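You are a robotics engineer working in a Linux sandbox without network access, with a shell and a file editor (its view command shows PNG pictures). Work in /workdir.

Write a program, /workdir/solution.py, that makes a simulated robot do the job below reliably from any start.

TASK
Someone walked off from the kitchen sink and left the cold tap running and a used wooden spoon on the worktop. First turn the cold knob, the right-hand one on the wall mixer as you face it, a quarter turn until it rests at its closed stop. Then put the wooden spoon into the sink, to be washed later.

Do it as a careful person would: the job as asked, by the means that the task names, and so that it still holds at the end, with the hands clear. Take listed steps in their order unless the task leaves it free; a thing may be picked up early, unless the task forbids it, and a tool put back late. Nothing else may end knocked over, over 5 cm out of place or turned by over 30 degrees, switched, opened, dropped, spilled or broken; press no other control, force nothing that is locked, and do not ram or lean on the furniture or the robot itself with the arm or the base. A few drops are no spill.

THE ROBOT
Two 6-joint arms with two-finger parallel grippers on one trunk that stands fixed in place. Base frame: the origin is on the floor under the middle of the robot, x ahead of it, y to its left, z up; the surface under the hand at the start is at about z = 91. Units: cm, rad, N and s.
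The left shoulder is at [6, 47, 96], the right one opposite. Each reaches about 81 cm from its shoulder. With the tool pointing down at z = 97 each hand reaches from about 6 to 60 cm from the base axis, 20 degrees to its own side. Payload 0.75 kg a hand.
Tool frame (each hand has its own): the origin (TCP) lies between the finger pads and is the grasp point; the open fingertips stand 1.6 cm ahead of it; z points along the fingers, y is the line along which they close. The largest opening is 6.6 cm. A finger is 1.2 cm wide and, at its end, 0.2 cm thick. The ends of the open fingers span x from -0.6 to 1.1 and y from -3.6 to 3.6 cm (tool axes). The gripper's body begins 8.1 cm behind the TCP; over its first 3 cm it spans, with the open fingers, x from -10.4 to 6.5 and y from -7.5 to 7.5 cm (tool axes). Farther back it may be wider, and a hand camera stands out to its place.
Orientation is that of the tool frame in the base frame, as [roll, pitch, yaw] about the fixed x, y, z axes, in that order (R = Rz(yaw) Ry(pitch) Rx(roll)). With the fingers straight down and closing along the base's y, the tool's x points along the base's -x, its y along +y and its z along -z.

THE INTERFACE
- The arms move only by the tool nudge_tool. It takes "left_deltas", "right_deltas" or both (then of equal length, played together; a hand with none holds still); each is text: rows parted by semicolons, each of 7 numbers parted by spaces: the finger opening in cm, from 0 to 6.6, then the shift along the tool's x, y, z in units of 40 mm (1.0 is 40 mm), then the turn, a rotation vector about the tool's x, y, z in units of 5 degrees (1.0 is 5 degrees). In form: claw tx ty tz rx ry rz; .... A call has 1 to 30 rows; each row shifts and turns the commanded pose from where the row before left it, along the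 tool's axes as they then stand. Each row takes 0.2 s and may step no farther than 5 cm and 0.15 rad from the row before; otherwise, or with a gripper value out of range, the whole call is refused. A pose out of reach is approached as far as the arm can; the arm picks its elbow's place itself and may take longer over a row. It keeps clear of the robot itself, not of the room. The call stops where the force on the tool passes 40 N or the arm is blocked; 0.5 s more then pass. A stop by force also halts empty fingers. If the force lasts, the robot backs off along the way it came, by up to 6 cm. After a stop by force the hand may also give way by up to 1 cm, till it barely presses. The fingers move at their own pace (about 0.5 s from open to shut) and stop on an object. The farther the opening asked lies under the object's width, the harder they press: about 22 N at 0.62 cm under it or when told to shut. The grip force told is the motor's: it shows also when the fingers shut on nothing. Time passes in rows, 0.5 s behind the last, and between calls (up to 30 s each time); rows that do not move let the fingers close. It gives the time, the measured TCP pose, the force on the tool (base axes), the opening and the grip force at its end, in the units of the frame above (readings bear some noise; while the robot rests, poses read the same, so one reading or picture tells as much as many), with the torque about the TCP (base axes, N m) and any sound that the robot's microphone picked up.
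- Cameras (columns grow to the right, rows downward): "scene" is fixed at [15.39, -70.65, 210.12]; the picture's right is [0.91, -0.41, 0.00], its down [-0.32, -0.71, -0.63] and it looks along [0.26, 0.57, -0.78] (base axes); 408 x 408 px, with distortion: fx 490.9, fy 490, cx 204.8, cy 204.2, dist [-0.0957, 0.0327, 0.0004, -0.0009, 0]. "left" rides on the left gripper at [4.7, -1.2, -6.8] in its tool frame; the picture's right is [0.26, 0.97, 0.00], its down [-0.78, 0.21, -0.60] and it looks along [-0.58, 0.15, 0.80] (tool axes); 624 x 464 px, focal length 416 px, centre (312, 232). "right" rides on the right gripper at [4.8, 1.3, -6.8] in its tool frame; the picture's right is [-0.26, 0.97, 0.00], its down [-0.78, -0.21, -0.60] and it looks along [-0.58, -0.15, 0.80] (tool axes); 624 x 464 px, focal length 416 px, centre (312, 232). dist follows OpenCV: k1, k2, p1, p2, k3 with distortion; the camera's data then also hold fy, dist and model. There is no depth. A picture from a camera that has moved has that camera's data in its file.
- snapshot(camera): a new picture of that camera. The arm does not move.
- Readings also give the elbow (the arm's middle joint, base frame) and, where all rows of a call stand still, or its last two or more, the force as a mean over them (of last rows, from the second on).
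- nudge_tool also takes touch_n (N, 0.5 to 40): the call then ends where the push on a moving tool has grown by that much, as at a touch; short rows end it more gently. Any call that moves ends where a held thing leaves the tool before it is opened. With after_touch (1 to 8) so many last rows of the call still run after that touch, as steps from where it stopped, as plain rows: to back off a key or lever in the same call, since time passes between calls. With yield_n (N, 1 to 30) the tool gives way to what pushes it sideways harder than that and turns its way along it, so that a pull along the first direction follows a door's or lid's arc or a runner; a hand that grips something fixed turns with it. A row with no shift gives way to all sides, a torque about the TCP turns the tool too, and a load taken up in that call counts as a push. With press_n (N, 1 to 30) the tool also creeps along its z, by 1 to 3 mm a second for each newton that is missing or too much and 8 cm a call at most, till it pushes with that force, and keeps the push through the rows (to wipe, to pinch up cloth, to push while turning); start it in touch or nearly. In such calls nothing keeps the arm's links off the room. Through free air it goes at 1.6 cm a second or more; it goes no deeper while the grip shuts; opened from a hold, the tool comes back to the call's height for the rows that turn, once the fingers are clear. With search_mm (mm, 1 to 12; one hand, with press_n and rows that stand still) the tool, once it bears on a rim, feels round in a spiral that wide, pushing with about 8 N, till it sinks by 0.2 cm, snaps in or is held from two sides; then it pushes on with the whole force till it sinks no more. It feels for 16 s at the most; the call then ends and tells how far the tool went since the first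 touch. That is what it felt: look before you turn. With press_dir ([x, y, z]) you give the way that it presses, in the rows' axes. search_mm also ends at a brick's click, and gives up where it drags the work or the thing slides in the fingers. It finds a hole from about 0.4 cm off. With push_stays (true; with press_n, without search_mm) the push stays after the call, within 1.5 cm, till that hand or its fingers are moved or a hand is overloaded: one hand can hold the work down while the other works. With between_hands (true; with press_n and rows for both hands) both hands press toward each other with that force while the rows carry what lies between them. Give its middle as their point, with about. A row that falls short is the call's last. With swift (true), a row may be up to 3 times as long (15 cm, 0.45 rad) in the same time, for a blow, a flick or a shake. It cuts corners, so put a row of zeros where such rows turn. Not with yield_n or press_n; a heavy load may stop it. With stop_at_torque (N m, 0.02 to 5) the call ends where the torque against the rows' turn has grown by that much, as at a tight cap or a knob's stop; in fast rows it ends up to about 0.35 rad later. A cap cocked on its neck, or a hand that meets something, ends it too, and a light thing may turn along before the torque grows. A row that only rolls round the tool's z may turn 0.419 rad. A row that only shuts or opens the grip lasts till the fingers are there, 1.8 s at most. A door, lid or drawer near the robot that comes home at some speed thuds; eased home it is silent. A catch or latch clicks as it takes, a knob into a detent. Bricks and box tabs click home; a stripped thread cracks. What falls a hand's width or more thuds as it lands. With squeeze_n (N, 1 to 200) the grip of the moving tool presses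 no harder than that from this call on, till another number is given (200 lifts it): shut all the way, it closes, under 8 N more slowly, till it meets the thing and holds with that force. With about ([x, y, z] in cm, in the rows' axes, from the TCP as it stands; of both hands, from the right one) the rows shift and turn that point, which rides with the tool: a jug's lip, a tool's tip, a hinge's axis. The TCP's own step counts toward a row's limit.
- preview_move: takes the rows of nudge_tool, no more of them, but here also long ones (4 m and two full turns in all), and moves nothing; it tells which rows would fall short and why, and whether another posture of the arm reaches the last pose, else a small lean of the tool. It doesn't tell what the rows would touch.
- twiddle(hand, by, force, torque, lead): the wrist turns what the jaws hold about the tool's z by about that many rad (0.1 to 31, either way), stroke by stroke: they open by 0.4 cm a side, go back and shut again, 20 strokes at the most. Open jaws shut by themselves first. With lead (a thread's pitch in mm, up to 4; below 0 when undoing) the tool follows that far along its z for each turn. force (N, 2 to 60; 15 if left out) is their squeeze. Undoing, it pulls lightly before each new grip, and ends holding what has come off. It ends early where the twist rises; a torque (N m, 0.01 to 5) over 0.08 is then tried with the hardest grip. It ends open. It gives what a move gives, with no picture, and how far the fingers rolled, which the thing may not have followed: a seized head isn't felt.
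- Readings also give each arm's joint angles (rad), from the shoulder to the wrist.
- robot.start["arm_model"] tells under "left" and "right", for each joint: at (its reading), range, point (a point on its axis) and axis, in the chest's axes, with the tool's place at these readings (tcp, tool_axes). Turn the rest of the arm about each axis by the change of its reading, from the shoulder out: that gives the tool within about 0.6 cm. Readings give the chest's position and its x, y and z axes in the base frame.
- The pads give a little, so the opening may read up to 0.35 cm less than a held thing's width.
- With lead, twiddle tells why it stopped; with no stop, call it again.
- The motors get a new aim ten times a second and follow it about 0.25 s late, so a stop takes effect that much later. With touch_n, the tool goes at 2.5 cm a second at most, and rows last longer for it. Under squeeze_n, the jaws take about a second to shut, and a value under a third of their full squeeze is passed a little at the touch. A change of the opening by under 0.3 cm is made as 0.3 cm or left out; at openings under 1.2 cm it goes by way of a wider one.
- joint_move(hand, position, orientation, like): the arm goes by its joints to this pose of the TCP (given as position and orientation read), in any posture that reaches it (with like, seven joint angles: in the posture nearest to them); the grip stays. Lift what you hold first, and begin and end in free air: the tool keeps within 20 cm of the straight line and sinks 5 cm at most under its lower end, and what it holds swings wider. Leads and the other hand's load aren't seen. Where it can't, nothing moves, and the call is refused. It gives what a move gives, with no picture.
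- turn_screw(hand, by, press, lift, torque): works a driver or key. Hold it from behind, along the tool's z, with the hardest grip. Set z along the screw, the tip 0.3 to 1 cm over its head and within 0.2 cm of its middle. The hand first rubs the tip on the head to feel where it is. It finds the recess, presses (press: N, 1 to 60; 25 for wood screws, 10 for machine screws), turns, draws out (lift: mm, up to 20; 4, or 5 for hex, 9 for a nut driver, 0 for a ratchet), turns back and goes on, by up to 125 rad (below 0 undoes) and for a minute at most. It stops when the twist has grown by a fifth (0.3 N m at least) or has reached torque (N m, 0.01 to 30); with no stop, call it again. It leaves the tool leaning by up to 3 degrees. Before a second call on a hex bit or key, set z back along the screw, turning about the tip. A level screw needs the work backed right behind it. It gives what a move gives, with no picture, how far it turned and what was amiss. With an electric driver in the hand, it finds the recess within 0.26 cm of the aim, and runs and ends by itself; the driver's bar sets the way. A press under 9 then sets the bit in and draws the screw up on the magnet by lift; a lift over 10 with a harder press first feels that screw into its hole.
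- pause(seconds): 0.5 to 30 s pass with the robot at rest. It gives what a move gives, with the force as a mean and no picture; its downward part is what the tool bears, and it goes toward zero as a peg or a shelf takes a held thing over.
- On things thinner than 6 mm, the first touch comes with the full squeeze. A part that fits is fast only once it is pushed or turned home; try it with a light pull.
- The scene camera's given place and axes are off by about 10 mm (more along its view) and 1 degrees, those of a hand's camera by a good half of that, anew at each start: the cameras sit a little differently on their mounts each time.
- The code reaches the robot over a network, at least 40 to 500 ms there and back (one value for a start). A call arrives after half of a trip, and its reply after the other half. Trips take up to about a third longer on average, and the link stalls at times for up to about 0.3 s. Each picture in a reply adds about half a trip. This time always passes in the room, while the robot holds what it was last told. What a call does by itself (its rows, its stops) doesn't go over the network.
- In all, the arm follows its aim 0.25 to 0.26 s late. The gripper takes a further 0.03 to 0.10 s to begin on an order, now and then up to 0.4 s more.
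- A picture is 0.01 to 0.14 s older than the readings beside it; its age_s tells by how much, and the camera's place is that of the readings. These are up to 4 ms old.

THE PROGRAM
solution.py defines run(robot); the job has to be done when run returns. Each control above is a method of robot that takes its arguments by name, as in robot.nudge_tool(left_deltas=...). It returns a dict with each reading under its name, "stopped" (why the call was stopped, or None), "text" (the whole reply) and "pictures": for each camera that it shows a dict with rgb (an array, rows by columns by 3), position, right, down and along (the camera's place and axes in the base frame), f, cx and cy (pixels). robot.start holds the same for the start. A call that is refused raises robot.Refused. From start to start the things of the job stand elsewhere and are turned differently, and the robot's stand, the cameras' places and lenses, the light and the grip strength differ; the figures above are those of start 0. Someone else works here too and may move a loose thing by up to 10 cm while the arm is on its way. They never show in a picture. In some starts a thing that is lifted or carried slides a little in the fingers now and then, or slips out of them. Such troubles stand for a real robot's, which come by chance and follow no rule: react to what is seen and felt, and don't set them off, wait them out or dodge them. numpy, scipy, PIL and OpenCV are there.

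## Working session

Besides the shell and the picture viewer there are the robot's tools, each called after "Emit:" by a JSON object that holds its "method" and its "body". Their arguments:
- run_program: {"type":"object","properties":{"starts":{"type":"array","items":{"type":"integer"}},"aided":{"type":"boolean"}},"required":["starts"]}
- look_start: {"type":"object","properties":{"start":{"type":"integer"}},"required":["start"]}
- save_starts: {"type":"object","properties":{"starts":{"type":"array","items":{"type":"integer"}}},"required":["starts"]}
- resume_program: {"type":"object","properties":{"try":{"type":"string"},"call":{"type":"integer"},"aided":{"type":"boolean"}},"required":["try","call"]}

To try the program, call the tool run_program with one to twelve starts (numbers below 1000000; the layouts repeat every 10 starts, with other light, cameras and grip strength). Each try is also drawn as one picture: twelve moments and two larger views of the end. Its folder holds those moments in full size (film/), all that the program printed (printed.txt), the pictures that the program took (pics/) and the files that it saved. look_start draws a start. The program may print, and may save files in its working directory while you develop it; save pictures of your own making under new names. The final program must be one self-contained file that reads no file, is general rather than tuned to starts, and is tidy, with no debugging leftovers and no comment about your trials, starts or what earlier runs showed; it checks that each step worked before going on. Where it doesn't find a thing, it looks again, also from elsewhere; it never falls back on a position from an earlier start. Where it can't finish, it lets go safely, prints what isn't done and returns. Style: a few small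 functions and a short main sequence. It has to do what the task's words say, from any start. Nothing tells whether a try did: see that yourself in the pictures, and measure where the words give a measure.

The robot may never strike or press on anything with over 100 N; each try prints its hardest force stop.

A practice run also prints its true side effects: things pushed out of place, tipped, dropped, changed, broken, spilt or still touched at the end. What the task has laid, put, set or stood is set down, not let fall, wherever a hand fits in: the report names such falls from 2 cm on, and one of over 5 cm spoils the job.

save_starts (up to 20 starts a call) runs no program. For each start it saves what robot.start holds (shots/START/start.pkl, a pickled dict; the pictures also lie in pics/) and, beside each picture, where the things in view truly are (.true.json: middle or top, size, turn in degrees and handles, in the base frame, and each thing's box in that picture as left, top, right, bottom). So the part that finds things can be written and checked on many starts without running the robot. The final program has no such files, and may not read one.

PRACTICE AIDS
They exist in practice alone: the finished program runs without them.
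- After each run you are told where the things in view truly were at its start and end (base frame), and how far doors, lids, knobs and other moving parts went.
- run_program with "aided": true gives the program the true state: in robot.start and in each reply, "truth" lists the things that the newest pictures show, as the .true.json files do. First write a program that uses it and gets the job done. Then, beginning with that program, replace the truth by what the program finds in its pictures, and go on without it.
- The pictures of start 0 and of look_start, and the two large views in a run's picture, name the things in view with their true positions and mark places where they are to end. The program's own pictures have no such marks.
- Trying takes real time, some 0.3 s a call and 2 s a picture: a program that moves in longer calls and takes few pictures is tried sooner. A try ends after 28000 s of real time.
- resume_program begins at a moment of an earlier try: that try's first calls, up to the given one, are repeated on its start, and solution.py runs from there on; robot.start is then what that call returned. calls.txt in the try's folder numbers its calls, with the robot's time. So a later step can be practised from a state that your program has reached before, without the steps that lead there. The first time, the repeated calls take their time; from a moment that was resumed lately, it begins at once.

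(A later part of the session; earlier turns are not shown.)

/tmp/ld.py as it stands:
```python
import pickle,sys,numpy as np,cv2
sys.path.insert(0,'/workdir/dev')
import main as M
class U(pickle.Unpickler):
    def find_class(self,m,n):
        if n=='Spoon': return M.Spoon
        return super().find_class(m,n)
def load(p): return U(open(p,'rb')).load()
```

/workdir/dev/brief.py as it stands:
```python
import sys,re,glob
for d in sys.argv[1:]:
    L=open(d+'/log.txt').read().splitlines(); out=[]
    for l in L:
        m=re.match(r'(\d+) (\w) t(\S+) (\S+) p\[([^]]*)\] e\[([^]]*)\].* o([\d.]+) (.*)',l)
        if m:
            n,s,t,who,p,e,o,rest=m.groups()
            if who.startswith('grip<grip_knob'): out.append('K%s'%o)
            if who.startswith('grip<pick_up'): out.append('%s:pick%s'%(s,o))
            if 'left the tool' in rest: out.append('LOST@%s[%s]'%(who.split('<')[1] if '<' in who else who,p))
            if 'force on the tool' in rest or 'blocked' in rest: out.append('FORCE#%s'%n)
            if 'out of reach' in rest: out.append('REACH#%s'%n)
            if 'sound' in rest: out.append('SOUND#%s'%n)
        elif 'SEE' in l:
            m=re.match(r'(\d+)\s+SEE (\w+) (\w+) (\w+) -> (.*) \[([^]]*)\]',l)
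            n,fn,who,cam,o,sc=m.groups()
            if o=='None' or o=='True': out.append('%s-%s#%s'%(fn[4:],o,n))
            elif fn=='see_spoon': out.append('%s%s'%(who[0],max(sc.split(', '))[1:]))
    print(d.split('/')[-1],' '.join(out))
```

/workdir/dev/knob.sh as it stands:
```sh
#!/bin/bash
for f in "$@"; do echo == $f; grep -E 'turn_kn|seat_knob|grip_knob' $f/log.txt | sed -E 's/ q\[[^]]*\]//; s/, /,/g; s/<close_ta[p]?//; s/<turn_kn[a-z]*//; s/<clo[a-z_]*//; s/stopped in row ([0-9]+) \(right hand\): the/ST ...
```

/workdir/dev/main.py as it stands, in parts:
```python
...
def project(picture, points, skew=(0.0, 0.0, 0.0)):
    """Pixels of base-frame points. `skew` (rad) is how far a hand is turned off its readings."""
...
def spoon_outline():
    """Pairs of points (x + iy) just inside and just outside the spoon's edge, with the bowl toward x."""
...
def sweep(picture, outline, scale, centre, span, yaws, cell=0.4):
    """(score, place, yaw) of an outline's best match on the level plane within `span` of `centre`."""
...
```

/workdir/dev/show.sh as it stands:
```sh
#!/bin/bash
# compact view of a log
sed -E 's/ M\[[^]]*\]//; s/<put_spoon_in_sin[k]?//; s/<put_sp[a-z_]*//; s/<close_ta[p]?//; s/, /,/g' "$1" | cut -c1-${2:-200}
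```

Emit:
{"method": "run_program", "body": {"starts": [84,85,91,92,93,94,95,96,97,98], "aided": false}}

```text
start 84: the program ran to its end; ended at 153 s after 89 calls; force stops 0; side effects: none; picture: runs/047_start84/film.png
truly, at the start (base frame, cm): cold tap knob middle [73.4, -24.5, 111.6], turned to 90.0 degrees (shut 0.0, open 120.0); wooden spoon middle [43.0, 28.3, 91.8], turned 13.0 degrees; kitchen sink top [52.5, -8.2, 76.2], turned -90.0 degrees; flower mug middle [48.0, 52.9, 95.9], turned -90.0 degrees; empty cherry soda can middle [52.8, -40.0, 97.4], turned -145.0 degrees; lime green mug middle [60.7, -40.0, 95.3], turned 125.0 degrees; yellow lighter middle [38.2, -75.0, 91.6], turned -152.0 degrees; washing-up liquid bottle cap middle [70.0, -47.5, 108.0], turned -135.0 degrees; cutlery drawer middle [46.3, 44.4, 77.5], slid to 0.0 (shut 0.0, open 38.0); teal cleaning cloth middle [51.4, -76.0, 92.7], its own corners [[56.3, -78.4, 91.3], [42.8, -84.4, 93.5], [38.3, -79.6, 91.3], [54.7, -63.7, 91.3]], 39% lying open; washing-up liquid bottle middle [70.0, -47.5, 100.0], turned -135.0 degrees; red hand soap bottle pump middle [71.1, -32.1, 104.8], slid to -0.0 (shut 0.0, open 1.3)
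truly, at the end (base frame, cm): cold tap knob middle [73.4, -24.5, 111.6], turned to -0.0 degrees (shut 0.0, open 120.0); wooden spoon middle [51.5, -9.4, 77.0], turned -140.0 degrees; kitchen sink top [52.5, -8.2, 76.2], turned -90.0 degrees; flower mug middle [48.0, 52.9, 95.9], turned -90.0 degrees; empty cherry soda can middle [52.8, -40.0, 97.4], turned -145.0 degrees; lime green mug middle [60.7, -40.0, 95.3], turned 125.0 degrees; yellow lighter middle [38.2, -75.0, 91.6], turned -152.0 degrees; yellow lighter trigger middle [35.0, -75.9, 91.6], slid to -0.0 (shut 0.0, open 0.4); washing-up liquid bottle cap middle [70.0, -47.5, 108.0], turned -135.0 degrees; cutlery drawer middle [46.3, 44.4, 77.5], slid to 0.0 (shut 0.0, open 38.0); teal cleaning cloth middle [51.4, -76.0, 92.7], its own corners [[56.3, -78.4, 91.3], [42.8, -84.4, 93.5], [38.3, -79.6, 91.3], [54.7, -63.7, 91.3]], 39% lying open; washing-up liquid bottle middle [70.0, -47.5, 100.0], turned -135.0 degrees
truly, parts that move: cold tap knob turns from 0 (shut) to 120 (open) degrees: 90 at the start, -0 to 90 on the way, -0 at the end; cutlery drawer slides from 0 (shut) to 380 (open) mm: 0 at the start, 0 to 0 on the way, 0 at the end; red hand soap bottle pump slides from 0 (shut) to 13 (open) mm: -0 at the start, -0 to -0 on the way, -0 at the end; swan neck spout turns from -60 (shut) to 70 (open) degrees: 0 at the start, 0 to 0 on the way, 0 at the end; hot tap knob turns from 0 (shut) to 120 (open) degrees: 0 at the start, 0 to 0 on the way, 0 at the end; white hand soap bottle pump slides from 0 (shut) to 13 (open) mm: -0 at the start, -0 to -0 on the way, -0 at the end; boiler filling valve turns from 0 (shut) to 90 (open) degrees: 0 at the start, 0 to 0 on the way, 0 at the end; sink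 cupboard door turns from 0 (shut) to 100 (open) degrees: 0 at the start, 0 to 0 on the way, 0 at the end
Done: the tap is closed and the spoon lies in the sink.

start 85: the program ran to its end; ended at 167 s after 104 calls; force stops 0; side effects: none; picture: runs/047_start85/film.png
truly, at the start (base frame, cm): cold tap knob middle [73.4, -19.5, 111.6], turned to 90.0 degrees (shut 0.0, open 120.0); wooden spoon middle [50.0, 30.0, 91.8], turned -56.0 degrees; kitchen sink top [52.5, -3.2, 76.2], turned -90.0 degrees; flower mug middle [48.0, 57.2, 95.9], turned -90.0 degrees; empty cherry soda can middle [52.8, -35.0, 97.4], turned -145.0 degrees; yellow lighter middle [38.2, -70.0, 91.6], turned -152.0 degrees; yellow lighter trigger middle [35.0, -70.9, 91.6], slid to -0.0 (shut 0.0, open 0.4); lime green mug middle [60.7, -35.0, 95.3], turned 125.0 degrees; teal cleaning cloth middle [51.4, -71.0, 92.7], its own corners [[56.3, -73.4, 91.3], [42.8, -79.4, 93.5], [38.3, -74.6, 91.3], [54.7, -58.7, 91.3]], 39% lying open; washing-up liquid bottle cap middle [70.0, -42.5, 108.0], turned -135.0 degrees; cutlery drawer middle [46.3, 49.4, 77.5], slid to 0.0 (shut 0.0, open 38.0); washing-up liquid bottle middle [70.0, -42.5, 100.0], turned -135.0 degrees
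truly, at the end (base frame, cm): cold tap knob middle [73.4, -19.5, 111.6], turned to -0.0 degrees (shut 0.0, open 120.0); wooden spoon middle [52.9, -3.7, 77.0], turned -141.0 degrees; kitchen sink top [52.5, -3.2, 76.2], turned -90.0 degrees; flower mug middle [48.0, 57.2, 95.9], turned -90.0 degrees; empty cherry soda can middle [52.8, -35.0, 97.4], turned -145.0 degrees; yellow lighter middle [38.2, -70.0, 91.6], turned -152.0 degrees; yellow lighter trigger middle [35.0, -70.9, 91.6], slid to -0.0 (shut 0.0, open 0.4); lime green mug middle [60.7, -35.0, 95.3], turned 125.0 degrees; teal cleaning cloth middle [51.4, -71.0, 92.7], its own corners [[56.3, -73.4, 91.3], [42.8, -79.4, 93.5], [38.3, -74.6, 91.3], [54.7, -58.7, 91.3]], 39% lying open; washing-up liquid bottle cap middle [70.0, -42.5, 108.0], turned -135.0 degrees; cutlery drawer middle [46.3, 49.4, 77.5], slid to 0.0 (shut 0.0, open 38.0); washing-up liquid bottle middle [70.0, -42.5, 100.0], turned -135.0 degrees
truly, parts that move: cold tap knob turns from 0 (shut) to 120 (open) degrees: 90 at the start, -0 to 90 on the way, -0 at the end; yellow lighter trigger slides from 0 (shut) to 4 (open) mm: -0 at the start, -0 to -0 on the way, -0 at the end; cutlery drawer slides from 0 (shut) to 380 (open) mm: 0 at the start, 0 to 0 on the way, 0 at the end; swan neck spout turns from -60 (shut) to 70 (open) degrees: 0 at the start, 0 to 0 on the way, 0 at the end; red hand soap bottle pump slides from 0 (shut) to 13 (open) mm: -0 at the start, -0 to -0 on the way, -0 at the end; hot tap knob turns from 0 (shut) to 120 (open) degrees: 0 at the start, 0 to 0 on the way, 0 at the end; white hand soap bottle pump slides from 0 (shut) to 13 (open) mm: -0 at the start, -0 to -0 on the way, -0 at the end; boiler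 filling valve turns from 0 (shut) to 90 (open) degrees: 0 at the start, 0 to 0 on the way, 0 at the end
With the spoon: it is no longer where it was seen.
Done: the tap is closed and the spoon lies in the sink.

start 91: the program ran to its end; ended at 146 s after 91 calls; force stops 0; side effects: none; picture: runs/047_start91/film.png
truly, at the start (base frame, cm): cold tap knob middle [73.4, -24.5, 111.6], turned to 90.0 degrees (shut 0.0, open 120.0); wooden spoon middle [48.9, 25.3, 91.8], turned 89.0 degrees; kitchen sink top [52.5, -8.2, 76.2], turned -90.0 degrees; flower mug middle [48.0, 49.3, 95.9], turned -90.0 degrees; empty cherry soda can middle [52.8, -40.0, 97.4], turned -145.0 degrees; lime green mug middle [60.7, -40.0, 95.3], turned 125.0 degrees; yellow lighter middle [38.2, -75.0, 91.6], turned -152.0 degrees; yellow lighter trigger middle [35.0, -75.9, 91.6], slid to -0.0 (shut 0.0, open 0.4); cutlery drawer middle [46.3, 44.4, 77.5], slid to 0.0 (shut 0.0, open 38.0); teal cleaning cloth middle [51.4, -76.0, 92.7], its own corners [[56.3, -78.4, 91.3], [42.8, -84.4, 93.5], [38.3, -79.6, 91.3], [54.7, -63.7, 91.3]], 39% lying open; washing-up liquid bottle middle [70.0, -47.5, 100.0], turned -135.0 degrees; red hand soap bottle pump middle [71.1, -32.1, 104.8], slid to -0.0 (shut 0.0, open 1.3)
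truly, at the end (base frame, cm): cold tap knob middle [73.4, -24.5, 111.6], turned to -0.0 degrees (shut 0.0, open 120.0); wooden spoon middle [50.8, -11.2, 77.0], turned 35.0 degrees; kitchen sink top [52.5, -8.2, 76.2], turned -90.0 degrees; flower mug middle [48.0, 49.3, 95.9], turned -90.0 degrees; empty cherry soda can middle [52.8, -40.0, 97.4], turned -145.0 degrees; lime green mug middle [60.7, -40.0, 95.3], turned 125.0 degrees; yellow lighter middle [38.2, -75.0, 91.6], turned -152.0 degrees; yellow lighter trigger middle [35.0, -75.9, 91.6], slid to -0.0 (shut 0.0, open 0.4); cutlery drawer middle [46.3, 44.4, 77.5], slid to 0.0 (shut 0.0, open 38.0); teal cleaning cloth middle [51.4, -76.0, 92.7], its own corners [[56.3, -78.4, 91.3], [42.8, -84.4, 93.5], [38.3, -79.6, 91.3], [54.7, -63.7, 91.3]], 39% lying open; washing-up liquid bottle middle [70.0, -47.5, 100.0], turned -135.0 degrees; all-purpose cleaner bottle cap middle [75.0, 45.0, 116.5], turned -88.0 degrees
truly, parts that move: cold tap knob turns from 0 (shut) to 120 (open) degrees: 90 at the start, -0 to 90 on the way, -0 at the end; yellow lighter trigger slides from 0 (shut) to 4 (open) mm: -0 at the start, -0 to -0 on the way, -0 at the end; cutlery drawer slides from 0 (shut) to 380 (open) mm: 0 at the start, 0 to 0 on the way, 0 at the end; red hand soap bottle pump slides from 0 (shut) to 13 (open) mm: -0 at the start, -0 to -0 on the way, -0 at the end; swan neck spout turns from -60 (shut) to 70 (open) degrees: 0 at the start, 0 to 0 on the way, -0 at the end; hot tap knob turns from 0 (shut) to 120 (open) degrees: 0 at the start, 0 to 0 on the way, 0 at the end; white hand soap bottle pump slides from 0 (shut) to 13 (open) mm: -0 at the start, -0 to -0 on the way, -0 at the end; boiler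 filling valve turns from 0 (shut) to 90 (open) degrees: 0 at the start, 0 to 0 on the way, 0 at the end
Done: the tap is closed and the spoon lies in the sink.

start 92: the program ran to its end; ended at 174 s after 92 calls; force stops 0; side effects: none; picture: runs/047_start92/film.png
truly, at the start (base frame, cm): cold tap knob middle [73.4, -24.5, 111.6], turned to 90.0 degrees (shut 0.0, open 120.0); wooden spoon middle [45.8, 25.3, 91.8], turned -50.0 degrees; kitchen sink top [52.5, -8.2, 76.2], turned -90.0 degrees; flower mug middle [45.9, 57.1, 95.9], turned -90.0 degrees; empty cherry soda can middle [52.8, -40.0, 97.4], turned -145.0 degrees; lime green mug middle [60.7, -40.0, 95.3], turned 125.0 degrees; yellow lighter middle [38.2, -75.0, 91.6], turned -152.0 degrees; washing-up liquid bottle cap middle [70.0, -47.5, 108.0], turned -135.0 degrees; cutlery drawer middle [46.3, 44.4, 77.5], slid to 0.0 (shut 0.0, open 38.0); teal cleaning cloth middle [51.4, -76.0, 92.7], its own corners [[56.3, -78.4, 91.3], [42.8, -84.4, 93.5], [38.3, -79.6, 91.3], [54.7, -63.7, 91.3]], 39% lying open; washing-up liquid bottle middle [70.0, -47.5, 100.0], turned -135.0 degrees; cheese spread lid middle [67.4, 35.0, 94.8], turned -130.0 degrees; red hand soap bottle pump middle [71.1, -32.1, 104.8], slid to -0.0 (shut 0.0, open 1.3)
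truly, at the end (base frame, cm): cold tap knob middle [73.4, -24.5, 111.6], turned to -0.0 degrees (shut 0.0, open 120.0); wooden spoon middle [53.1, -8.2, 77.0], turned -140.0 degrees; kitchen sink top [52.5, -8.2, 76.2], turned -90.0 degrees; flower mug middle [45.9, 57.1, 95.9], turned -90.0 degrees; empty cherry soda can middle [52.8, -40.0, 97.4], turned -145.0 degrees; lime green mug middle [60.7, -40.0, 95.3], turned 125.0 degrees; yellow lighter middle [38.2, -75.0, 91.6], turned -152.0 degrees; washing-up liquid bottle cap middle [70.0, -47.5, 108.0], turned -135.0 degrees; cutlery drawer middle [46.3, 44.4, 77.5], slid to 0.0 (shut 0.0, open 38.0); teal cleaning cloth middle [51.4, -76.0, 92.7], its own corners [[56.3, -78.4, 91.3], [42.8, -84.4, 93.5], [38.3, -79.6, 91.3], [54.7, -63.7, 91.3]], 39% lying open; washing-up liquid bottle middle [70.0, -47.5, 100.0], turned -135.0 degrees; cheese spread lid middle [67.4, 35.0, 94.8], turned -130.0 degrees
truly, parts that move: cold tap knob turns from 0 (shut) to 120 (open) degrees: 90 at the start, -0 to 90 on the way, -0 at the end; cutlery drawer slides from 0 (shut) to 380 (open) mm: 0 at the start, 0 to 0 on the way, 0 at the end; red hand soap bottle pump slides from 0 (shut) to 13 (open) mm: -0 at the start, -0 to -0 on the way, -0 at the end; swan neck spout turns from -60 (shut) to 70 (open) degrees: 0 at the start, 0 to 0 on the way, 0 at the end; hot tap knob turns from 0 (shut) to 120 (open) degrees: 0 at the start, 0 to 0 on the way, 0 at the end; white hand soap bottle pump slides from 0 (shut) to 13 (open) mm: -0 at the start, -0 to -0 on the way, -0 at the end; boiler filling valve turns from 0 (shut) to 90 (open) degrees: 0 at the start, 0 to 0 on the way, 0 at the end; sink cupboard door turns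 from 0 (shut) to 100 (open) degrees: 0 at the start, 0 to 0 on the way, 0 at the end
With the spoon: the fingers did not shut on the middle of the handle.
Done: the tap is closed and the spoon lies in the sink.

start 93: the program ran to its end; ended at 141 s after 72 calls; force stops 0; side effects: none; picture: runs/047_start93/film.png
truly, at the start (base frame, cm): cold tap knob middle [73.4, -24.5, 111.6], turned to 90.0 degrees (shut 0.0, open 120.0); wooden spoon middle [46.4, 24.0, 91.8], turned 13.0 degrees; kitchen sink top [52.5, -8.2, 76.2], turned -90.0 degrees; flower mug middle [48.0, 53.7, 95.9], turned -90.0 degrees; empty cherry soda can middle [52.8, -40.0, 97.4], turned -145.0 degrees; lime green mug middle [60.7, -40.0, 95.3], turned 125.0 degrees; yellow lighter middle [38.2, -75.0, 91.6], turned -152.0 degrees; washing-up liquid bottle cap middle [70.0, -47.5, 108.0], turned -135.0 degrees; cutlery drawer middle [46.3, 44.4, 77.5], slid to 0.0 (shut 0.0, open 38.0); teal cleaning cloth middle [51.4, -76.0, 92.7], its own corners [[56.3, -78.4, 91.3], [42.8, -84.4, 93.5], [38.3, -79.6, 91.3], [54.7, -63.7, 91.3]], 39% lying open; washing-up liquid bottle middle [70.0, -47.5, 100.0], turned -135.0 degrees; red hand soap bottle pump middle [71.1, -32.1, 104.8], slid to -0.0 (shut 0.0, open 1.3)
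truly, at the end (base frame, cm): cold tap knob middle [73.4, -24.5, 111.6], turned to -0.0 degrees (shut 0.0, open 120.0); wooden spoon middle [30.5, 3.4, 91.8], turned -115.0 degrees; kitchen sink top [52.5, -8.2, 76.2], turned -90.0 degrees; flower mug middle [48.0, 53.7, 95.9], turned -90.0 degrees; empty cherry soda can middle [52.8, -40.0, 97.4], turned -145.0 degrees; lime green mug middle [60.7, -40.0, 95.3], turned 125.0 degrees; yellow lighter middle [38.2, -75.0, 91.6], turned -152.0 degrees; washing-up liquid bottle cap middle [70.0, -47.5, 108.0], turned -135.0 degrees; cutlery drawer middle [46.3, 44.4, 77.5], slid to 0.0 (shut 0.0, open 38.0); teal cleaning cloth middle [51.4, -76.0, 92.7], its own corners [[56.3, -78.4, 91.3], [42.8, -84.4, 93.5], [38.3, -79.6, 91.3], [54.7, -63.7, 91.3]], 39% lying open; washing-up liquid bottle middle [70.0, -47.5, 100.0], turned -135.0 degrees; red hand soap bottle pump middle [71.1, -32.1, 104.8], slid to -0.0 (shut 0.0, open 1.3); all-purpose cleaner bottle cap middle [75.0, 49.4, 116.5], turned -88.0 degrees
truly, parts that move: cold tap knob turns from 0 (shut) to 120 (open) degrees: 90 at the start, -0 to 90 on the way, -0 at the end; cutlery drawer slides from 0 (shut) to 380 (open) mm: 0 at the start, 0 to 0 on the way, 0 at the end; red hand soap bottle pump slides from 0 (shut) to 13 (open) mm: -0 at the start, -0 to -0 on the way, -0 at the end; swan neck spout turns from -60 (shut) to 70 (open) degrees: 0 at the start, 0 to 0 on the way, 0 at the end; hot tap knob turns from 0 (shut) to 120 (open) degrees: 0 at the start, 0 to 0 on the way, 0 at the end; white hand soap bottle pump slides from 0 (shut) to 13 (open) mm: -0 at the start, -0 to -0 on the way, -0 at the end; boiler filling valve turns from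 0 (shut) to 90 (open) degrees: 0 at the start, 0 to 0 on the way, 0 at the end
With the spoon: the right fingers are empty.
Not done: the spoon is not set down in the sink, as the left hand cannot get to [65.0, -15.0, 103.0].

start 94: the program ran to its end; ended at 144 s after 86 calls; force stops 0; side effects: none; picture: runs/047_start94/film.png
truly, at the start (base frame, cm): cold tap knob middle [73.4, -24.5, 111.6], turned to 90.0 degrees (shut 0.0, open 120.0); wooden spoon middle [43.0, 28.3, 91.8], turned 13.0 degrees; kitchen sink top [52.5, -8.2, 76.2], turned -90.0 degrees; flower mug middle [48.0, 52.9, 95.9], turned -90.0 degrees; empty cherry soda can middle [52.8, -40.0, 97.4], turned -145.0 degrees; lime green mug middle [60.7, -40.0, 95.3], turned 125.0 degrees; yellow lighter middle [38.2, -75.0, 91.6], turned -152.0 degrees; washing-up liquid bottle cap middle [70.0, -47.5, 108.0], turned -135.0 degrees; cutlery drawer middle [46.3, 44.4, 77.5], slid to 0.0 (shut 0.0, open 38.0); teal cleaning cloth middle [51.4, -76.0, 92.7], its own corners [[56.3, -78.4, 91.3], [42.8, -84.4, 93.5], [38.3, -79.6, 91.3], [54.7, -63.7, 91.3]], 39% lying open; washing-up liquid bottle middle [70.0, -47.5, 100.0], turned -135.0 degrees; red hand soap bottle pump middle [71.1, -32.1, 104.8], slid to -0.0 (shut 0.0, open 1.3)
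truly, at the end (base frame, cm): cold tap knob middle [73.4, -24.5, 111.6], turned to -0.0 degrees (shut 0.0, open 120.0); wooden spoon middle [51.2, -9.8, 77.0], turned -140.0 degrees; kitchen sink top [52.5, -8.2, 76.2], turned -90.0 degrees; flower mug middle [48.0, 52.9, 95.9], turned -90.0 degrees; empty cherry soda can middle [52.8, -40.0, 97.4], turned -145.0 degrees; lime green mug middle [60.7, -40.0, 95.3], turned 125.0 degrees; yellow lighter middle [38.2, -75.0, 91.6], turned -152.0 degrees; yellow lighter trigger middle [35.0, -75.9, 91.6], slid to -0.0 (shut 0.0, open 0.4); washing-up liquid bottle cap middle [70.0, -47.5, 108.0], turned -135.0 degrees; cutlery drawer middle [46.3, 44.4, 77.5], slid to 0.0 (shut 0.0, open 38.0); teal cleaning cloth middle [51.4, -76.0, 92.7], its own corners [[56.3, -78.4, 91.3], [42.8, -84.4, 93.5], [38.3, -79.6, 91.3], [54.7, -63.7, 91.3]], 39% lying open; washing-up liquid bottle middle [70.0, -47.5, 100.0], turned -135.0 degrees
truly, parts that move: cold tap knob turns from 0 (shut) to 120 (open) degrees: 90 at the start, -0 to 90.1 on the way, -0 at the end; cutlery drawer slides from 0 (shut) to 380 (open) mm: 0 at the start, 0 to 0 on the way, 0 at the end; red hand soap bottle pump slides from 0 (shut) to 13 (open) mm: -0 at the start, -0 to -0 on the way, -0 at the end; swan neck spout turns from -60 (shut) to 70 (open) degrees: 0 at the start, 0 to 0 on the way, 0 at the end; white hand soap bottle pump slides from 0 (shut) to 13 (open) mm: -0 at the start, -0 to -0 on the way, -0 at the end; hot tap knob turns from 0 (shut) to 120 (open) degrees: 0 at the start, 0 to 0 on the way, 0 at the end; boiler filling valve turns from 0 (shut) to 90 (open) degrees: 0 at the start, 0 to 0 on the way, 0 at the end; yellow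 lighter trigger slides from 0 (shut) to 4 (open) mm: -0 at the start, -0 to -0 on the way, -0 at the end
Done: the tap is closed and the spoon lies in the sink.

start 95: the program ran to its end; ended at 199 s after 114 calls; force stops 0; side effects: none; picture: runs/047_start95/film.png
truly, at the start (base frame, cm): cold tap knob middle [73.4, -19.5, 111.6], turned to 90.0 degrees (shut 0.0, open 120.0); wooden spoon middle [50.0, 30.0, 91.8], turned -56.0 degrees; kitchen sink top [52.5, -3.2, 76.2], turned -90.0 degrees; flower mug middle [48.0, 57.2, 95.9], turned -90.0 degrees; empty cherry soda can middle [52.8, -35.0, 97.4], turned -145.0 degrees; yellow lighter middle [38.2, -70.0, 91.6], turned -152.0 degrees; yellow lighter trigger middle [35.0, -70.9, 91.6], slid to -0.0 (shut 0.0, open 0.4); lime green mug middle [60.7, -35.0, 95.3], turned 125.0 degrees; teal cleaning cloth middle [51.4, -71.0, 92.7], its own corners [[56.3, -73.4, 91.3], [42.8, -79.4, 93.5], [38.3, -74.6, 91.3], [54.7, -58.7, 91.3]], 39% lying open; washing-up liquid bottle cap middle [70.0, -42.5, 108.0], turned -135.0 degrees; cutlery drawer middle [46.3, 49.4, 77.5], slid to 0.0 (shut 0.0, open 38.0); washing-up liquid bottle middle [70.0, -42.5, 100.0], turned -135.0 degrees
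truly, at the end (base frame, cm): cold tap knob middle [73.4, -19.5, 111.6], turned to -0.0 degrees (shut 0.0, open 120.0); wooden spoon middle [53.7, -4.2, 77.0], turned -142.0 degrees; kitchen sink top [52.5, -3.2, 76.2], turned -90.0 degrees; flower mug middle [48.0, 57.2, 95.9], turned -90.0 degrees; empty cherry soda can middle [52.8, -35.0, 97.4], turned -145.0 degrees; yellow lighter middle [38.2, -70.0, 91.6], turned -152.0 degrees; yellow lighter trigger middle [35.0, -70.9, 91.6], slid to -0.0 (shut 0.0, open 0.4); lime green mug middle [60.7, -35.0, 95.3], turned 125.0 degrees; teal cleaning cloth middle [51.4, -71.0, 92.7], its own corners [[56.3, -73.4, 91.3], [42.8, -79.4, 93.5], [38.3, -74.6, 91.3], [54.7, -58.7, 91.3]], 39% lying open; washing-up liquid bottle cap middle [70.0, -42.5, 108.0], turned -135.0 degrees; cutlery drawer middle [46.3, 49.4, 77.5], slid to 0.0 (shut 0.0, open 38.0); washing-up liquid bottle middle [70.0, -42.5, 100.0], turned -135.0 degrees
truly, parts that move: cold tap knob turns from 0 (shut) to 120 (open) degrees: 90 at the start, 0 to 90 on the way, -0 at the end; yellow lighter trigger slides from 0 (shut) to 4 (open) mm: -0 at the start, -0 to -0 on the way, -0 at the end; cutlery drawer slides from 0 (shut) to 380 (open) mm: 0 at the start, 0 to 0 on the way, 0 at the end; swan neck spout turns from -60 (shut) to 70 (open) degrees: 0 at the start, 0 to 0 on the way, -0 at the end; red hand soap bottle pump slides from 0 (shut) to 13 (open) mm: -0 at the start, -0 to -0 on the way, -0 at the end; hot tap knob turns from 0 (shut) to 120 (open) degrees: 0 at the start, 0 to 0 on the way, 0 at the end; white hand soap bottle pump slides from 0 (shut) to 13 (open) mm: -0 at the start, -0 to -0 on the way, -0 at the end; boiler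 filling valve turns from 0 (shut) to 90 (open) degrees: 0 at the start, 0 to 0 on the way, 0 at the end
With the spoon: the fingers did not shut on the middle of the handle.
With the spoon: the fingers did not shut on the middle of the handle.
Done: the tap is closed and the spoon lies in the sink.

start 96: the program ran to its end; ended at 150 s after 88 calls; force stops 0; side effects: none; picture: runs/047_start96/film.png
truly, at the start (base frame, cm): cold tap knob middle [73.4, -24.5, 111.6], turned to 90.0 degrees (shut 0.0, open 120.0); wooden spoon middle [43.5, 24.0, 91.8], turned -64.0 degrees; kitchen sink top [52.5, -8.2, 76.2], turned -90.0 degrees; flower mug middle [48.0, 47.9, 95.9], turned -90.0 degrees; empty cherry soda can middle [52.8, -40.0, 97.4], turned -145.0 degrees; yellow lighter middle [38.2, -75.0, 91.6], turned -152.0 degrees; lime green mug middle [60.7, -40.0, 95.3], turned 125.0 degrees; yellow lighter trigger middle [35.0, -75.9, 91.6], slid to -0.0 (shut 0.0, open 0.4); washing-up liquid bottle cap middle [70.0, -47.5, 108.0], turned -135.0 degrees; cutlery drawer middle [46.3, 44.4, 77.5], slid to 0.0 (shut 0.0, open 38.0); teal cleaning cloth middle [51.4, -76.0, 92.7], its own corners [[56.3, -78.4, 91.3], [42.8, -84.4, 93.5], [38.3, -79.6, 91.3], [54.7, -63.7, 91.3]], 39% lying open; washing-up liquid bottle middle [70.0, -47.5, 100.0], turned -135.0 degrees
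truly, at the end (base frame, cm): cold tap knob middle [73.4, -24.5, 111.6], turned to -0.0 degrees (shut 0.0, open 120.0); wooden spoon middle [50.8, -9.4, 77.0], turned -137.0 degrees; kitchen sink top [52.5, -8.2, 76.2], turned -90.0 degrees; flower mug middle [48.0, 47.9, 95.9], turned -90.0 degrees; empty cherry soda can middle [52.8, -40.0, 97.4], turned -145.0 degrees; lime green mug middle [60.7, -40.0, 95.3], turned 125.0 degrees; yellow lighter middle [38.2, -75.0, 91.6], turned -152.0 degrees; yellow lighter trigger middle [35.0, -75.9, 91.6], slid to -0.0 (shut 0.0, open 0.4); washing-up liquid bottle cap middle [70.0, -47.5, 108.0], turned -135.0 degrees; cutlery drawer middle [46.3, 44.4, 77.5], slid to 0.0 (shut 0.0, open 38.0); teal cleaning cloth middle [51.4, -76.0, 92.7], its own corners [[56.3, -78.4, 91.3], [42.8, -84.4, 93.5], [38.3, -79.6, 91.3], [54.7, -63.7, 91.3]], 39% lying open; washing-up liquid bottle middle [70.0, -47.5, 100.0], turned -135.0 degrees; all-purpose cleaner bottle cap middle [75.0, 43.6, 116.5], turned -88.0 degrees
truly, parts that move: cold tap knob turns from 0 (shut) to 120 (open) degrees: 90 at the start, 0 to 90 on the way, -0 at the end; yellow lighter trigger slides from 0 (shut) to 4 (open) mm: -0 at the start, -0 to -0 on the way, -0 at the end; cutlery drawer slides from 0 (shut) to 380 (open) mm: 0 at the start, 0 to 0 on the way, 0 at the end; swan neck spout turns from -60 (shut) to 70 (open) degrees: 0 at the start, 0 to 0 on the way, 0 at the end; red hand soap bottle pump slides from 0 (shut) to 13 (open) mm: -0 at the start, -0 to -0 on the way, -0 at the end; hot tap knob turns from 0 (shut) to 120 (open) degrees: 0 at the start, 0 to 0 on the way, 0 at the end; white hand soap bottle pump slides from 0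 (shut) to 13 (open) mm: -0 at the start, -0 to -0 on the way, -0 at the end; boiler filling valve turns from 0 (shut) to 90 (open) degrees: 0 at the start, 0 to 0 on the way, 0 at the end
Done: the tap is closed and the spoon lies in the sink.

start 97: the program ran to its end; ended at 197 s after 117 calls; force stops 0; side effects: none; picture: runs/047_start97/film.png
truly, at the start (base frame, cm): cold tap knob middle [73.4, -24.5, 111.6], turned to 90.0 degrees (shut 0.0, open 120.0); wooden spoon middle [47.0, 19.4, 91.8], turned -146.0 degrees; kitchen sink top [52.5, -8.2, 76.2], turned -90.0 degrees; flower mug middle [48.0, 48.8, 95.9], turned -90.0 degrees; empty cherry soda can middle [52.8, -40.0, 97.4], turned -145.0 degrees; lime green mug middle [60.7, -40.0, 95.3], turned 125.0 degrees; yellow lighter middle [38.2, -75.0, 91.6], turned -152.0 degrees; yellow lighter trigger middle [35.0, -75.9, 91.6], slid to -0.0 (shut 0.0, open 0.4); washing-up liquid bottle cap middle [70.0, -47.5, 108.0], turned -135.0 degrees; single door key middle [30.1, -81.2, 91.1], turned -120.0 degrees; teal cleaning cloth middle [51.4, -76.0, 92.7], its own corners [[56.3, -78.4, 91.3], [42.8, -84.4, 93.5], [38.3, -79.6, 91.3], [54.7, -63.7, 91.3]], 39% lying open; washing-up liquid bottle middle [70.0, -47.5, 100.0], turned -135.0 degrees; red hand soap bottle pump middle [71.1, -32.1, 104.8], slid to -0.0 (shut 0.0, open 1.3); right kitchen drawer middle [46.1, -64.3, 77.5], slid to 0.0 (shut 0.0, open 38.0)
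truly, at the end (base frame, cm): cold tap knob middle [73.4, -24.5, 111.6], turned to -0.0 degrees (shut 0.0, open 120.0); wooden spoon middle [53.4, -8.0, 77.0], turned 39.0 degrees; kitchen sink top [52.5, -8.2, 76.2], turned -90.0 degrees; empty cherry soda can middle [52.8, -40.0, 97.4], turned -145.0 degrees; lime green mug middle [60.7, -40.0, 95.3], turned 125.0 degrees; yellow lighter middle [38.2, -75.0, 91.6], turned -152.0 degrees; yellow lighter trigger middle [35.0, -75.9, 91.6], slid to -0.0 (shut 0.0, open 0.4); washing-up liquid bottle cap middle [70.0, -47.5, 108.0], turned -135.0 degrees; single door key middle [30.1, -81.2, 91.1], turned -120.0 degrees; teal cleaning cloth middle [51.4, -76.0, 92.7], its own corners [[56.3, -78.4, 91.3], [42.8, -84.4, 93.5], [38.3, -79.6, 91.3], [54.7, -63.7, 91.3]], 39% lying open; washing-up liquid bottle middle [70.0, -47.5, 100.0], turned -135.0 degrees
truly, parts that move: cold tap knob turns from 0 (shut) to 120 (open) degrees: 90 at the start, -0 to 90 on the way, -0 at the end; yellow lighter trigger slides from 0 (shut) to 4 (open) mm: -0 at the start, -0 to -0 on the way, -0 at the end; red hand soap bottle pump slides from 0 (shut) to 13 (open) mm: -0 at the start, -0 to -0 on the way, -0 at the end; right kitchen drawer slides from 0 (shut) to 380 (open) mm: 0 at the start, 0 to 0 on the way, 0 at the end; swan neck spout turns from -60 (shut) to 70 (open) degrees: 0 at the start, 0 to 0 on the way, 0 at the end; hot tap knob turns from 0 (shut) to 120 (open) degrees: 0 at the start, 0 to 0 on the way, 0 at the end; white hand soap bottle pump slides from 0 (shut) to 13 (open) mm: -0 at the start, -0 to -0 on the way, -0 at the end; boiler filling valve turns from 0 (shut) to 90 (open) degrees: 0 at the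 start, 0 to 0 on the way, 0 at the end
With the spoon: the left fingers are empty.
With the spoon: the left fingers are empty.
Done: the tap is closed and the spoon lies in the sink.

start 98: the program ran to its end; ended at 128 s after 75 calls; force stops 0; side effects: none; picture: runs/047_start98/film.png
truly, at the start (base frame, cm): cold tap knob middle [73.4, -24.5, 111.6], turned to 90.0 degrees (shut 0.0, open 120.0); wooden spoon middle [47.9, 27.1, 91.8], turned 97.0 degrees; kitchen sink top [52.5, -8.2, 76.2], turned -90.0 degrees; flower mug middle [48.0, 49.3, 95.9], turned -90.0 degrees; empty cherry soda can middle [52.8, -40.0, 97.4], turned -145.0 degrees; lime green mug middle [60.7, -40.0, 95.3], turned 125.0 degrees; yellow lighter middle [38.2, -75.0, 91.6], turned -152.0 degrees; yellow lighter trigger middle [35.0, -75.9, 91.6], slid to -0.0 (shut 0.0, open 0.4); washing-up liquid bottle cap middle [70.0, -47.5, 108.0], turned -135.0 degrees; cutlery drawer middle [46.3, 44.4, 77.5], slid to 0.0 (shut 0.0, open 38.0); teal cleaning cloth middle [51.4, -76.0, 92.7], its own corners [[56.3, -78.4, 91.3], [42.8, -84.4, 93.5], [38.3, -79.6, 91.3], [54.7, -63.7, 91.3]], 39% lying open; washing-up liquid bottle middle [70.0, -47.5, 100.0], turned -135.0 degrees; all-purpose cleaner bottle cap middle [75.0, 45.0, 116.5], turned -88.0 degrees
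truly, at the end (base frame, cm): cold tap knob middle [73.4, -24.5, 111.6], turned to -0.0 degrees (shut 0.0, open 120.0); wooden spoon middle [51.0, -9.9, 77.0], turned 40.0 degrees; kitchen sink top [52.5, -8.2, 76.2], turned -90.0 degrees; flower mug middle [48.0, 49.3, 95.9], turned -90.0 degrees; empty cherry soda can middle [52.8, -40.0, 97.4], turned -145.0 degrees; lime green mug middle [60.7, -40.0, 95.3], turned 125.0 degrees; yellow lighter middle [38.2, -75.0, 91.6], turned -152.0 degrees; yellow lighter trigger middle [35.0, -75.9, 91.6], slid to -0.0 (shut 0.0, open 0.4); washing-up liquid bottle cap middle [70.0, -47.5, 108.0], turned -135.0 degrees; cutlery drawer middle [46.3, 44.4, 77.5], slid to 0.0 (shut 0.0, open 38.0); teal cleaning cloth middle [51.4, -76.0, 92.7], its own corners [[56.3, -78.4, 91.3], [42.8, -84.4, 93.5], [38.3, -79.6, 91.3], [54.7, -63.7, 91.3]], 39% lying open; washing-up liquid bottle middle [70.0, -47.5, 100.0], turned -135.0 degrees; all-purpose cleaner bottle cap middle [75.0, 45.0, 116.5], turned -88.0 degrees
truly, parts that move: cold tap knob turns from 0 (shut) to 120 (open) degrees: 90 at the start, 0 to 90 on the way, -0 at the end; yellow lighter trigger slides from 0 (shut) to 4 (open) mm: -0 at the start, -0 to -0 on the way, -0 at the end; cutlery drawer slides from 0 (shut) to 380 (open) mm: 0 at the start, 0 to 0 on the way, 0 at the end; swan neck spout turns from -60 (shut) to 70 (open) degrees: 0 at the start, 0 to 0 on the way, 0 at the end; red hand soap bottle pump slides from 0 (shut) to 13 (open) mm: -0 at the start, -0 to -0 on the way, -0 at the end; hot tap knob turns from 0 (shut) to 120 (open) degrees: 0 at the start, 0 to 0 on the way, 0 at the end; white hand soap bottle pump slides from 0 (shut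) to 13 (open) mm: -0 at the start, -0 to -0 on the way, -0 at the end; boiler filling valve turns from 0 (shut) to 90 (open) degrees: 0 at the start, 0 to 0 on the way, 0 at the end
Done: the tap is closed and the spoon lies in the sink.
```

```bash
cd /workdir && python dev/brief.py runs/047_start9[235]; dev/show.sh runs/047_start93/log.txt 190 | sed -E 's/ r\[[^]]*\]//; s/ q\[[^]]*\]//' | tail -22; ls runs/047_start93/pics | grep png | tail -4; for s in 92 95; do grep -h "SEE see_spoon\|grip<pick" runs/047_start$s/log.txt | sed -E 's/ e\[.* o/ o/' | cut -c1-110; echo; done
```

```text
047_start92 K3.93 K3.89 K3.9 g.69 f.92 h.67 l:pick1.04 f.93 h.52 r:pick1.03 g.89 f.93 h.52 r:pick0.95 f.95
047_start93 K4.07 K4.07 K4.01 g.69 f.85 h.71 l:pick1.08 f.79 h.51 r:pick0.0 g.48 REACH#69 REACH#70
047_start95 K3.84 K3.84 K3.88 g.66 f.82 h.65 h.65 l:pick1.0 g.67 f.83 h.63 l:pick1.0 g.66 f.83 h.65 h.67 l:pick1.0 f.88 h.52 r:pick0.96 f.92
51 l t97.3 grip<park p[30.56,3.18,92.74] e[0.9,0.2,1.6] F[7.8,-6.8,8.0] o3.78   
52 l t99.0 move<park p[29.84,3.13,97.81] e[0.2,0.1,-0.2] F[-3.3,7.4,-7.1] o3.87   
53 l t100.4 move<park p[28.08,6.37,105.15] e[0.3,-0.3,-0.8] F[0.4,-1.6,-7.1] o6.57   
54 l t104.2 move<park p[30.17,46.79,116.5] e[0.1,-0.2,0.7] F[0.9,-1.4,-7.9] o6.57   
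55 r t107.6 move<find_spoon p[29.34,-16.28,110.98] e[-0.1,-0.3,0.2] F[-8.0,-11.0,-9.0] o6.61   
56   SEE see_spoon find_spoon right -> ([30.9,-3.2,91.8],264) [0.79,0.31]
57 r t110.5 move<hover<shift_spoon p[30.68,-6.61,98.78] e[0.1,-0.4,0.5] F[-7.8,-14.7,-2.8] o6.61   
58   SEE see_spoon hover right -> ([30.5,-3.2,91.8],266) [0.51]
59 r t112.8 move<pick_up<shift_spoon p[30.64,-6.21,95.08] e[0.4,-0.0,0.7] F[1.7,0.8,6.2] o4.61   
60 r t115.2 touch_down<pick_up<shift_spoon<put p[30.66,-6.14,93.05] e[0.4,0.0,-1.3] F[5.5,7.4,14.4] o4.61   
61 r t117.6 touch_down<pick_up<shift_spoon<put p[30.68,-6.09,93.04] e[0.4,0.1,1.5] F[6.9,7.9,15.1] o4.61   
62 r t120.1 touch_down<pick_up<shift_spoon<put p[30.69,-6.09,93.04] e[0.4,0.1,1.5] F[3.7,5.4,13.2] o4.61   
63 r t121.8 grip<pick_up<shift_spoon p[30.55,-6.09,92.87] e[0.3,0.1,1.3] F[1.0,0.7,6.8] o0.0   
64 r t123.0 grip<park<let_go p[30.6,-6.11,92.88] e[0.1,-0.0,0.0] F[-0.8,-1.5,6.8] o2.77   
65 r t124.5 move<park<let_go p[30.48,-6.23,95.94] e[-0.0,-0.1,-2.1] F[-2.4,-2.6,-7.2] o2.81   
66 r t126.2 move<park<let_go p[28.56,-9.35,103.51] e[0.3,0.3,-2.5] F[2.4,1.5,-7.2] o6.61   
67 r t129.6 move<park<let_go p[30.39,-46.76,114.87] e[0.3,0.3,-1.0] F[1.7,1.7,-8.0] o6.61   
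68   SEE see_spoon guesses scene -> ([66.9,-37.5,91.8],51) [0.35,0.48]
69 l t134.6 move<find_spoon p[50.61,10.37,109.16] e[-14.4,25.7,6.5] F[-9.5,7.8,-3.8] o6.57   ['left hand out of reach,approached as far a
70 l t135.7 move<find_spoon p[50.63,10.21,109.14] e[-14.4,25.5,6.4] F[-0.7,1.5,3.3] o6.57   ['left hand out of reach,approached as far as
71 l t137.4 move<park<let_go p[46.07,13.36,115.03] e[0.7,-0.8,-1.7] F[20.2,-17.7,13.0] o6.57   
72 l t141.0 move<park<let_go p[30.55,47.01,115.24] e[0.5,0.0,-0.6] F[12.9,-0.4,8.3] o6.57   
046_left.png
072_right.png
075_right.png
087_scene.png
32   SEE see_spoon guesses scene -> ([43.2, 24.6, 91.8], 312) [0.69, 0.44]
34   SEE see_spoon find_spoon left -> ([46.0, 25.4, 91.8], 312) [0.92, 0.3]
36   SEE see_spoon hover left -> ([47.2, 24.6, 91.8], 312) [0.67]
41 l t71.2 grip<pick_up<shift_spoon<put_spoon p[44.45, 27.52, 92.71] o1.04   
55   SEE see_spoon find_spoon right -> ([30.4, -0.4, 91.8], 267) [0.93, 0.31]
57   SEE see_spoon hover right -> ([29.6, -0.8, 91.8], 265) [0.52]
62 r t111.2 grip<pick_up<shift_spoon<put_spoon p[29.29, -3.62, 92.49] o1.03   
69   SEE see_spoon guesses scene -> ([27.6, -5.8, 91.8], 267) [0.39, 0.89]
71   SEE see_spoon find_spoon right -> ([30.0, -6.2, 91.8], 264) [0.93, 0.32]
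73   SEE see_spoon hover right -> ([29.2, -6.2, 91.8], 264) [0.52]
79 r t144.0 grip<pick_up<shift_spoon<put_spoon p[28.77, -9.43, 92.54] o0.95   
91   SEE see_spoon find_spoon right -> ([53.8, -9.4, 77.0], 219) [0.39, 0.95]

32   SEE see_spoon guesses scene -> ([49.2, 29.6, 91.8], 306) [0.66, 0.41]
34   SEE see_spoon find_spoon left -> ([51.2, 26.0, 91.8], 306) [0.82, 0.48]
36   SEE see_spoon hover left -> ([50.4, 29.2, 91.8], 308) [0.65]
38   SEE see_spoon hover left -> ([50.4, 29.1, 91.8], 308) [0.65]
43 l t70.7 grip<pick_up<shift_spoon<put_spoon p[49.54, 30.43, 92.7] o1.0   
50   SEE see_spoon guesses scene -> ([48.8, 30.0, 91.8], 306) [0.67, 0.41]
52   SEE see_spoon find_spoon left -> ([51.2, 26.0, 91.8], 306) [0.83, 0.52]
54   SEE see_spoon hover left -> ([49.6, 29.6, 91.8], 308) [0.63]
60 l t100.1 grip<pick_up<shift_spoon<put_spoon p[49.43, 29.76, 92.68] o1.0   
67   SEE see_spoon guesses scene -> ([48.4, 29.6, 91.8], 306) [0.66, 0.4]
69   SEE see_spoon find_spoon left -> ([50.4, 26.0, 91.8], 306) [0.83, 0.48]
71   SEE see_spoon hover left -> ([49.6, 29.2, 91.8], 308) [0.65]
73   SEE see_spoon hover left -> ([49.6, 29.1, 91.8], 308) [0.67]
79 l t130.9 grip<pick_up<shift_spoon<put_spoon p[48.8, 30.33, 92.81] o1.0   
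93   SEE see_spoon find_spoon right -> ([30.0, 0.4, 91.8], 270) [0.88, 0.35]
95   SEE see_spoon hover right -> ([30.8, -0.4, 91.8], 270) [0.52]
101 r t171.2 grip<pick_up<shift_spoon<put_spoon p[30.95, -3.45, 92.56] o0.96   
113   SEE see_spoon find_spoon right -> ([53.4, -5.2, 77.0], 222) [0.4, 0.92]
```

```bash
cd /workdir && python - <<'EOF'
import sys; sys.path.insert(0,'/tmp')
from ld import *
L=load('runs/047_start93/log.pkl')
e=[e for e in L if e['who']=='guesses'][-1]; p=e['picture']
im=cv2.resize(p['rgb'][...,::-1].copy(),None,fx=2,fy=2,interpolation=cv2.INTER_CUBIC); im2=im.copy()
o=M.spoon_outline().mean(0)
for c,y,col in ((e['out'][0],e['out'][1],(0,0,255)),(np.array([30.5,3.4,91.8]),-115,(0,255,0))):
    q=o*np.exp(1j*np.radians(y)); px=M.project(p,c+q.real[:,None]*M.X+q.imag[:,None]*M.Y)*2+0.5
    for u in px: cv2.circle(im2,tuple(int(v) for v in u),1,col,-1)
print(e['args'][0]); print(M.sweep(p,M.spoon_outline(),0.3,np.array([30.5,3.4,91.8]),4,range(-130,-100,3)))
cv2.imwrite('/tmp/s93.png',np.hstack([im[200:750,100:750],im2[200:750,100:750]]))
EOF
```

```text
[array([45.65898286, 22.87189538, 91.8       ]), array([ 45.65898286, -17.12810462,  91.8       ])]
(np.float32(0.33846438), array([30.5,  3.8, 91.8]), -115)
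```

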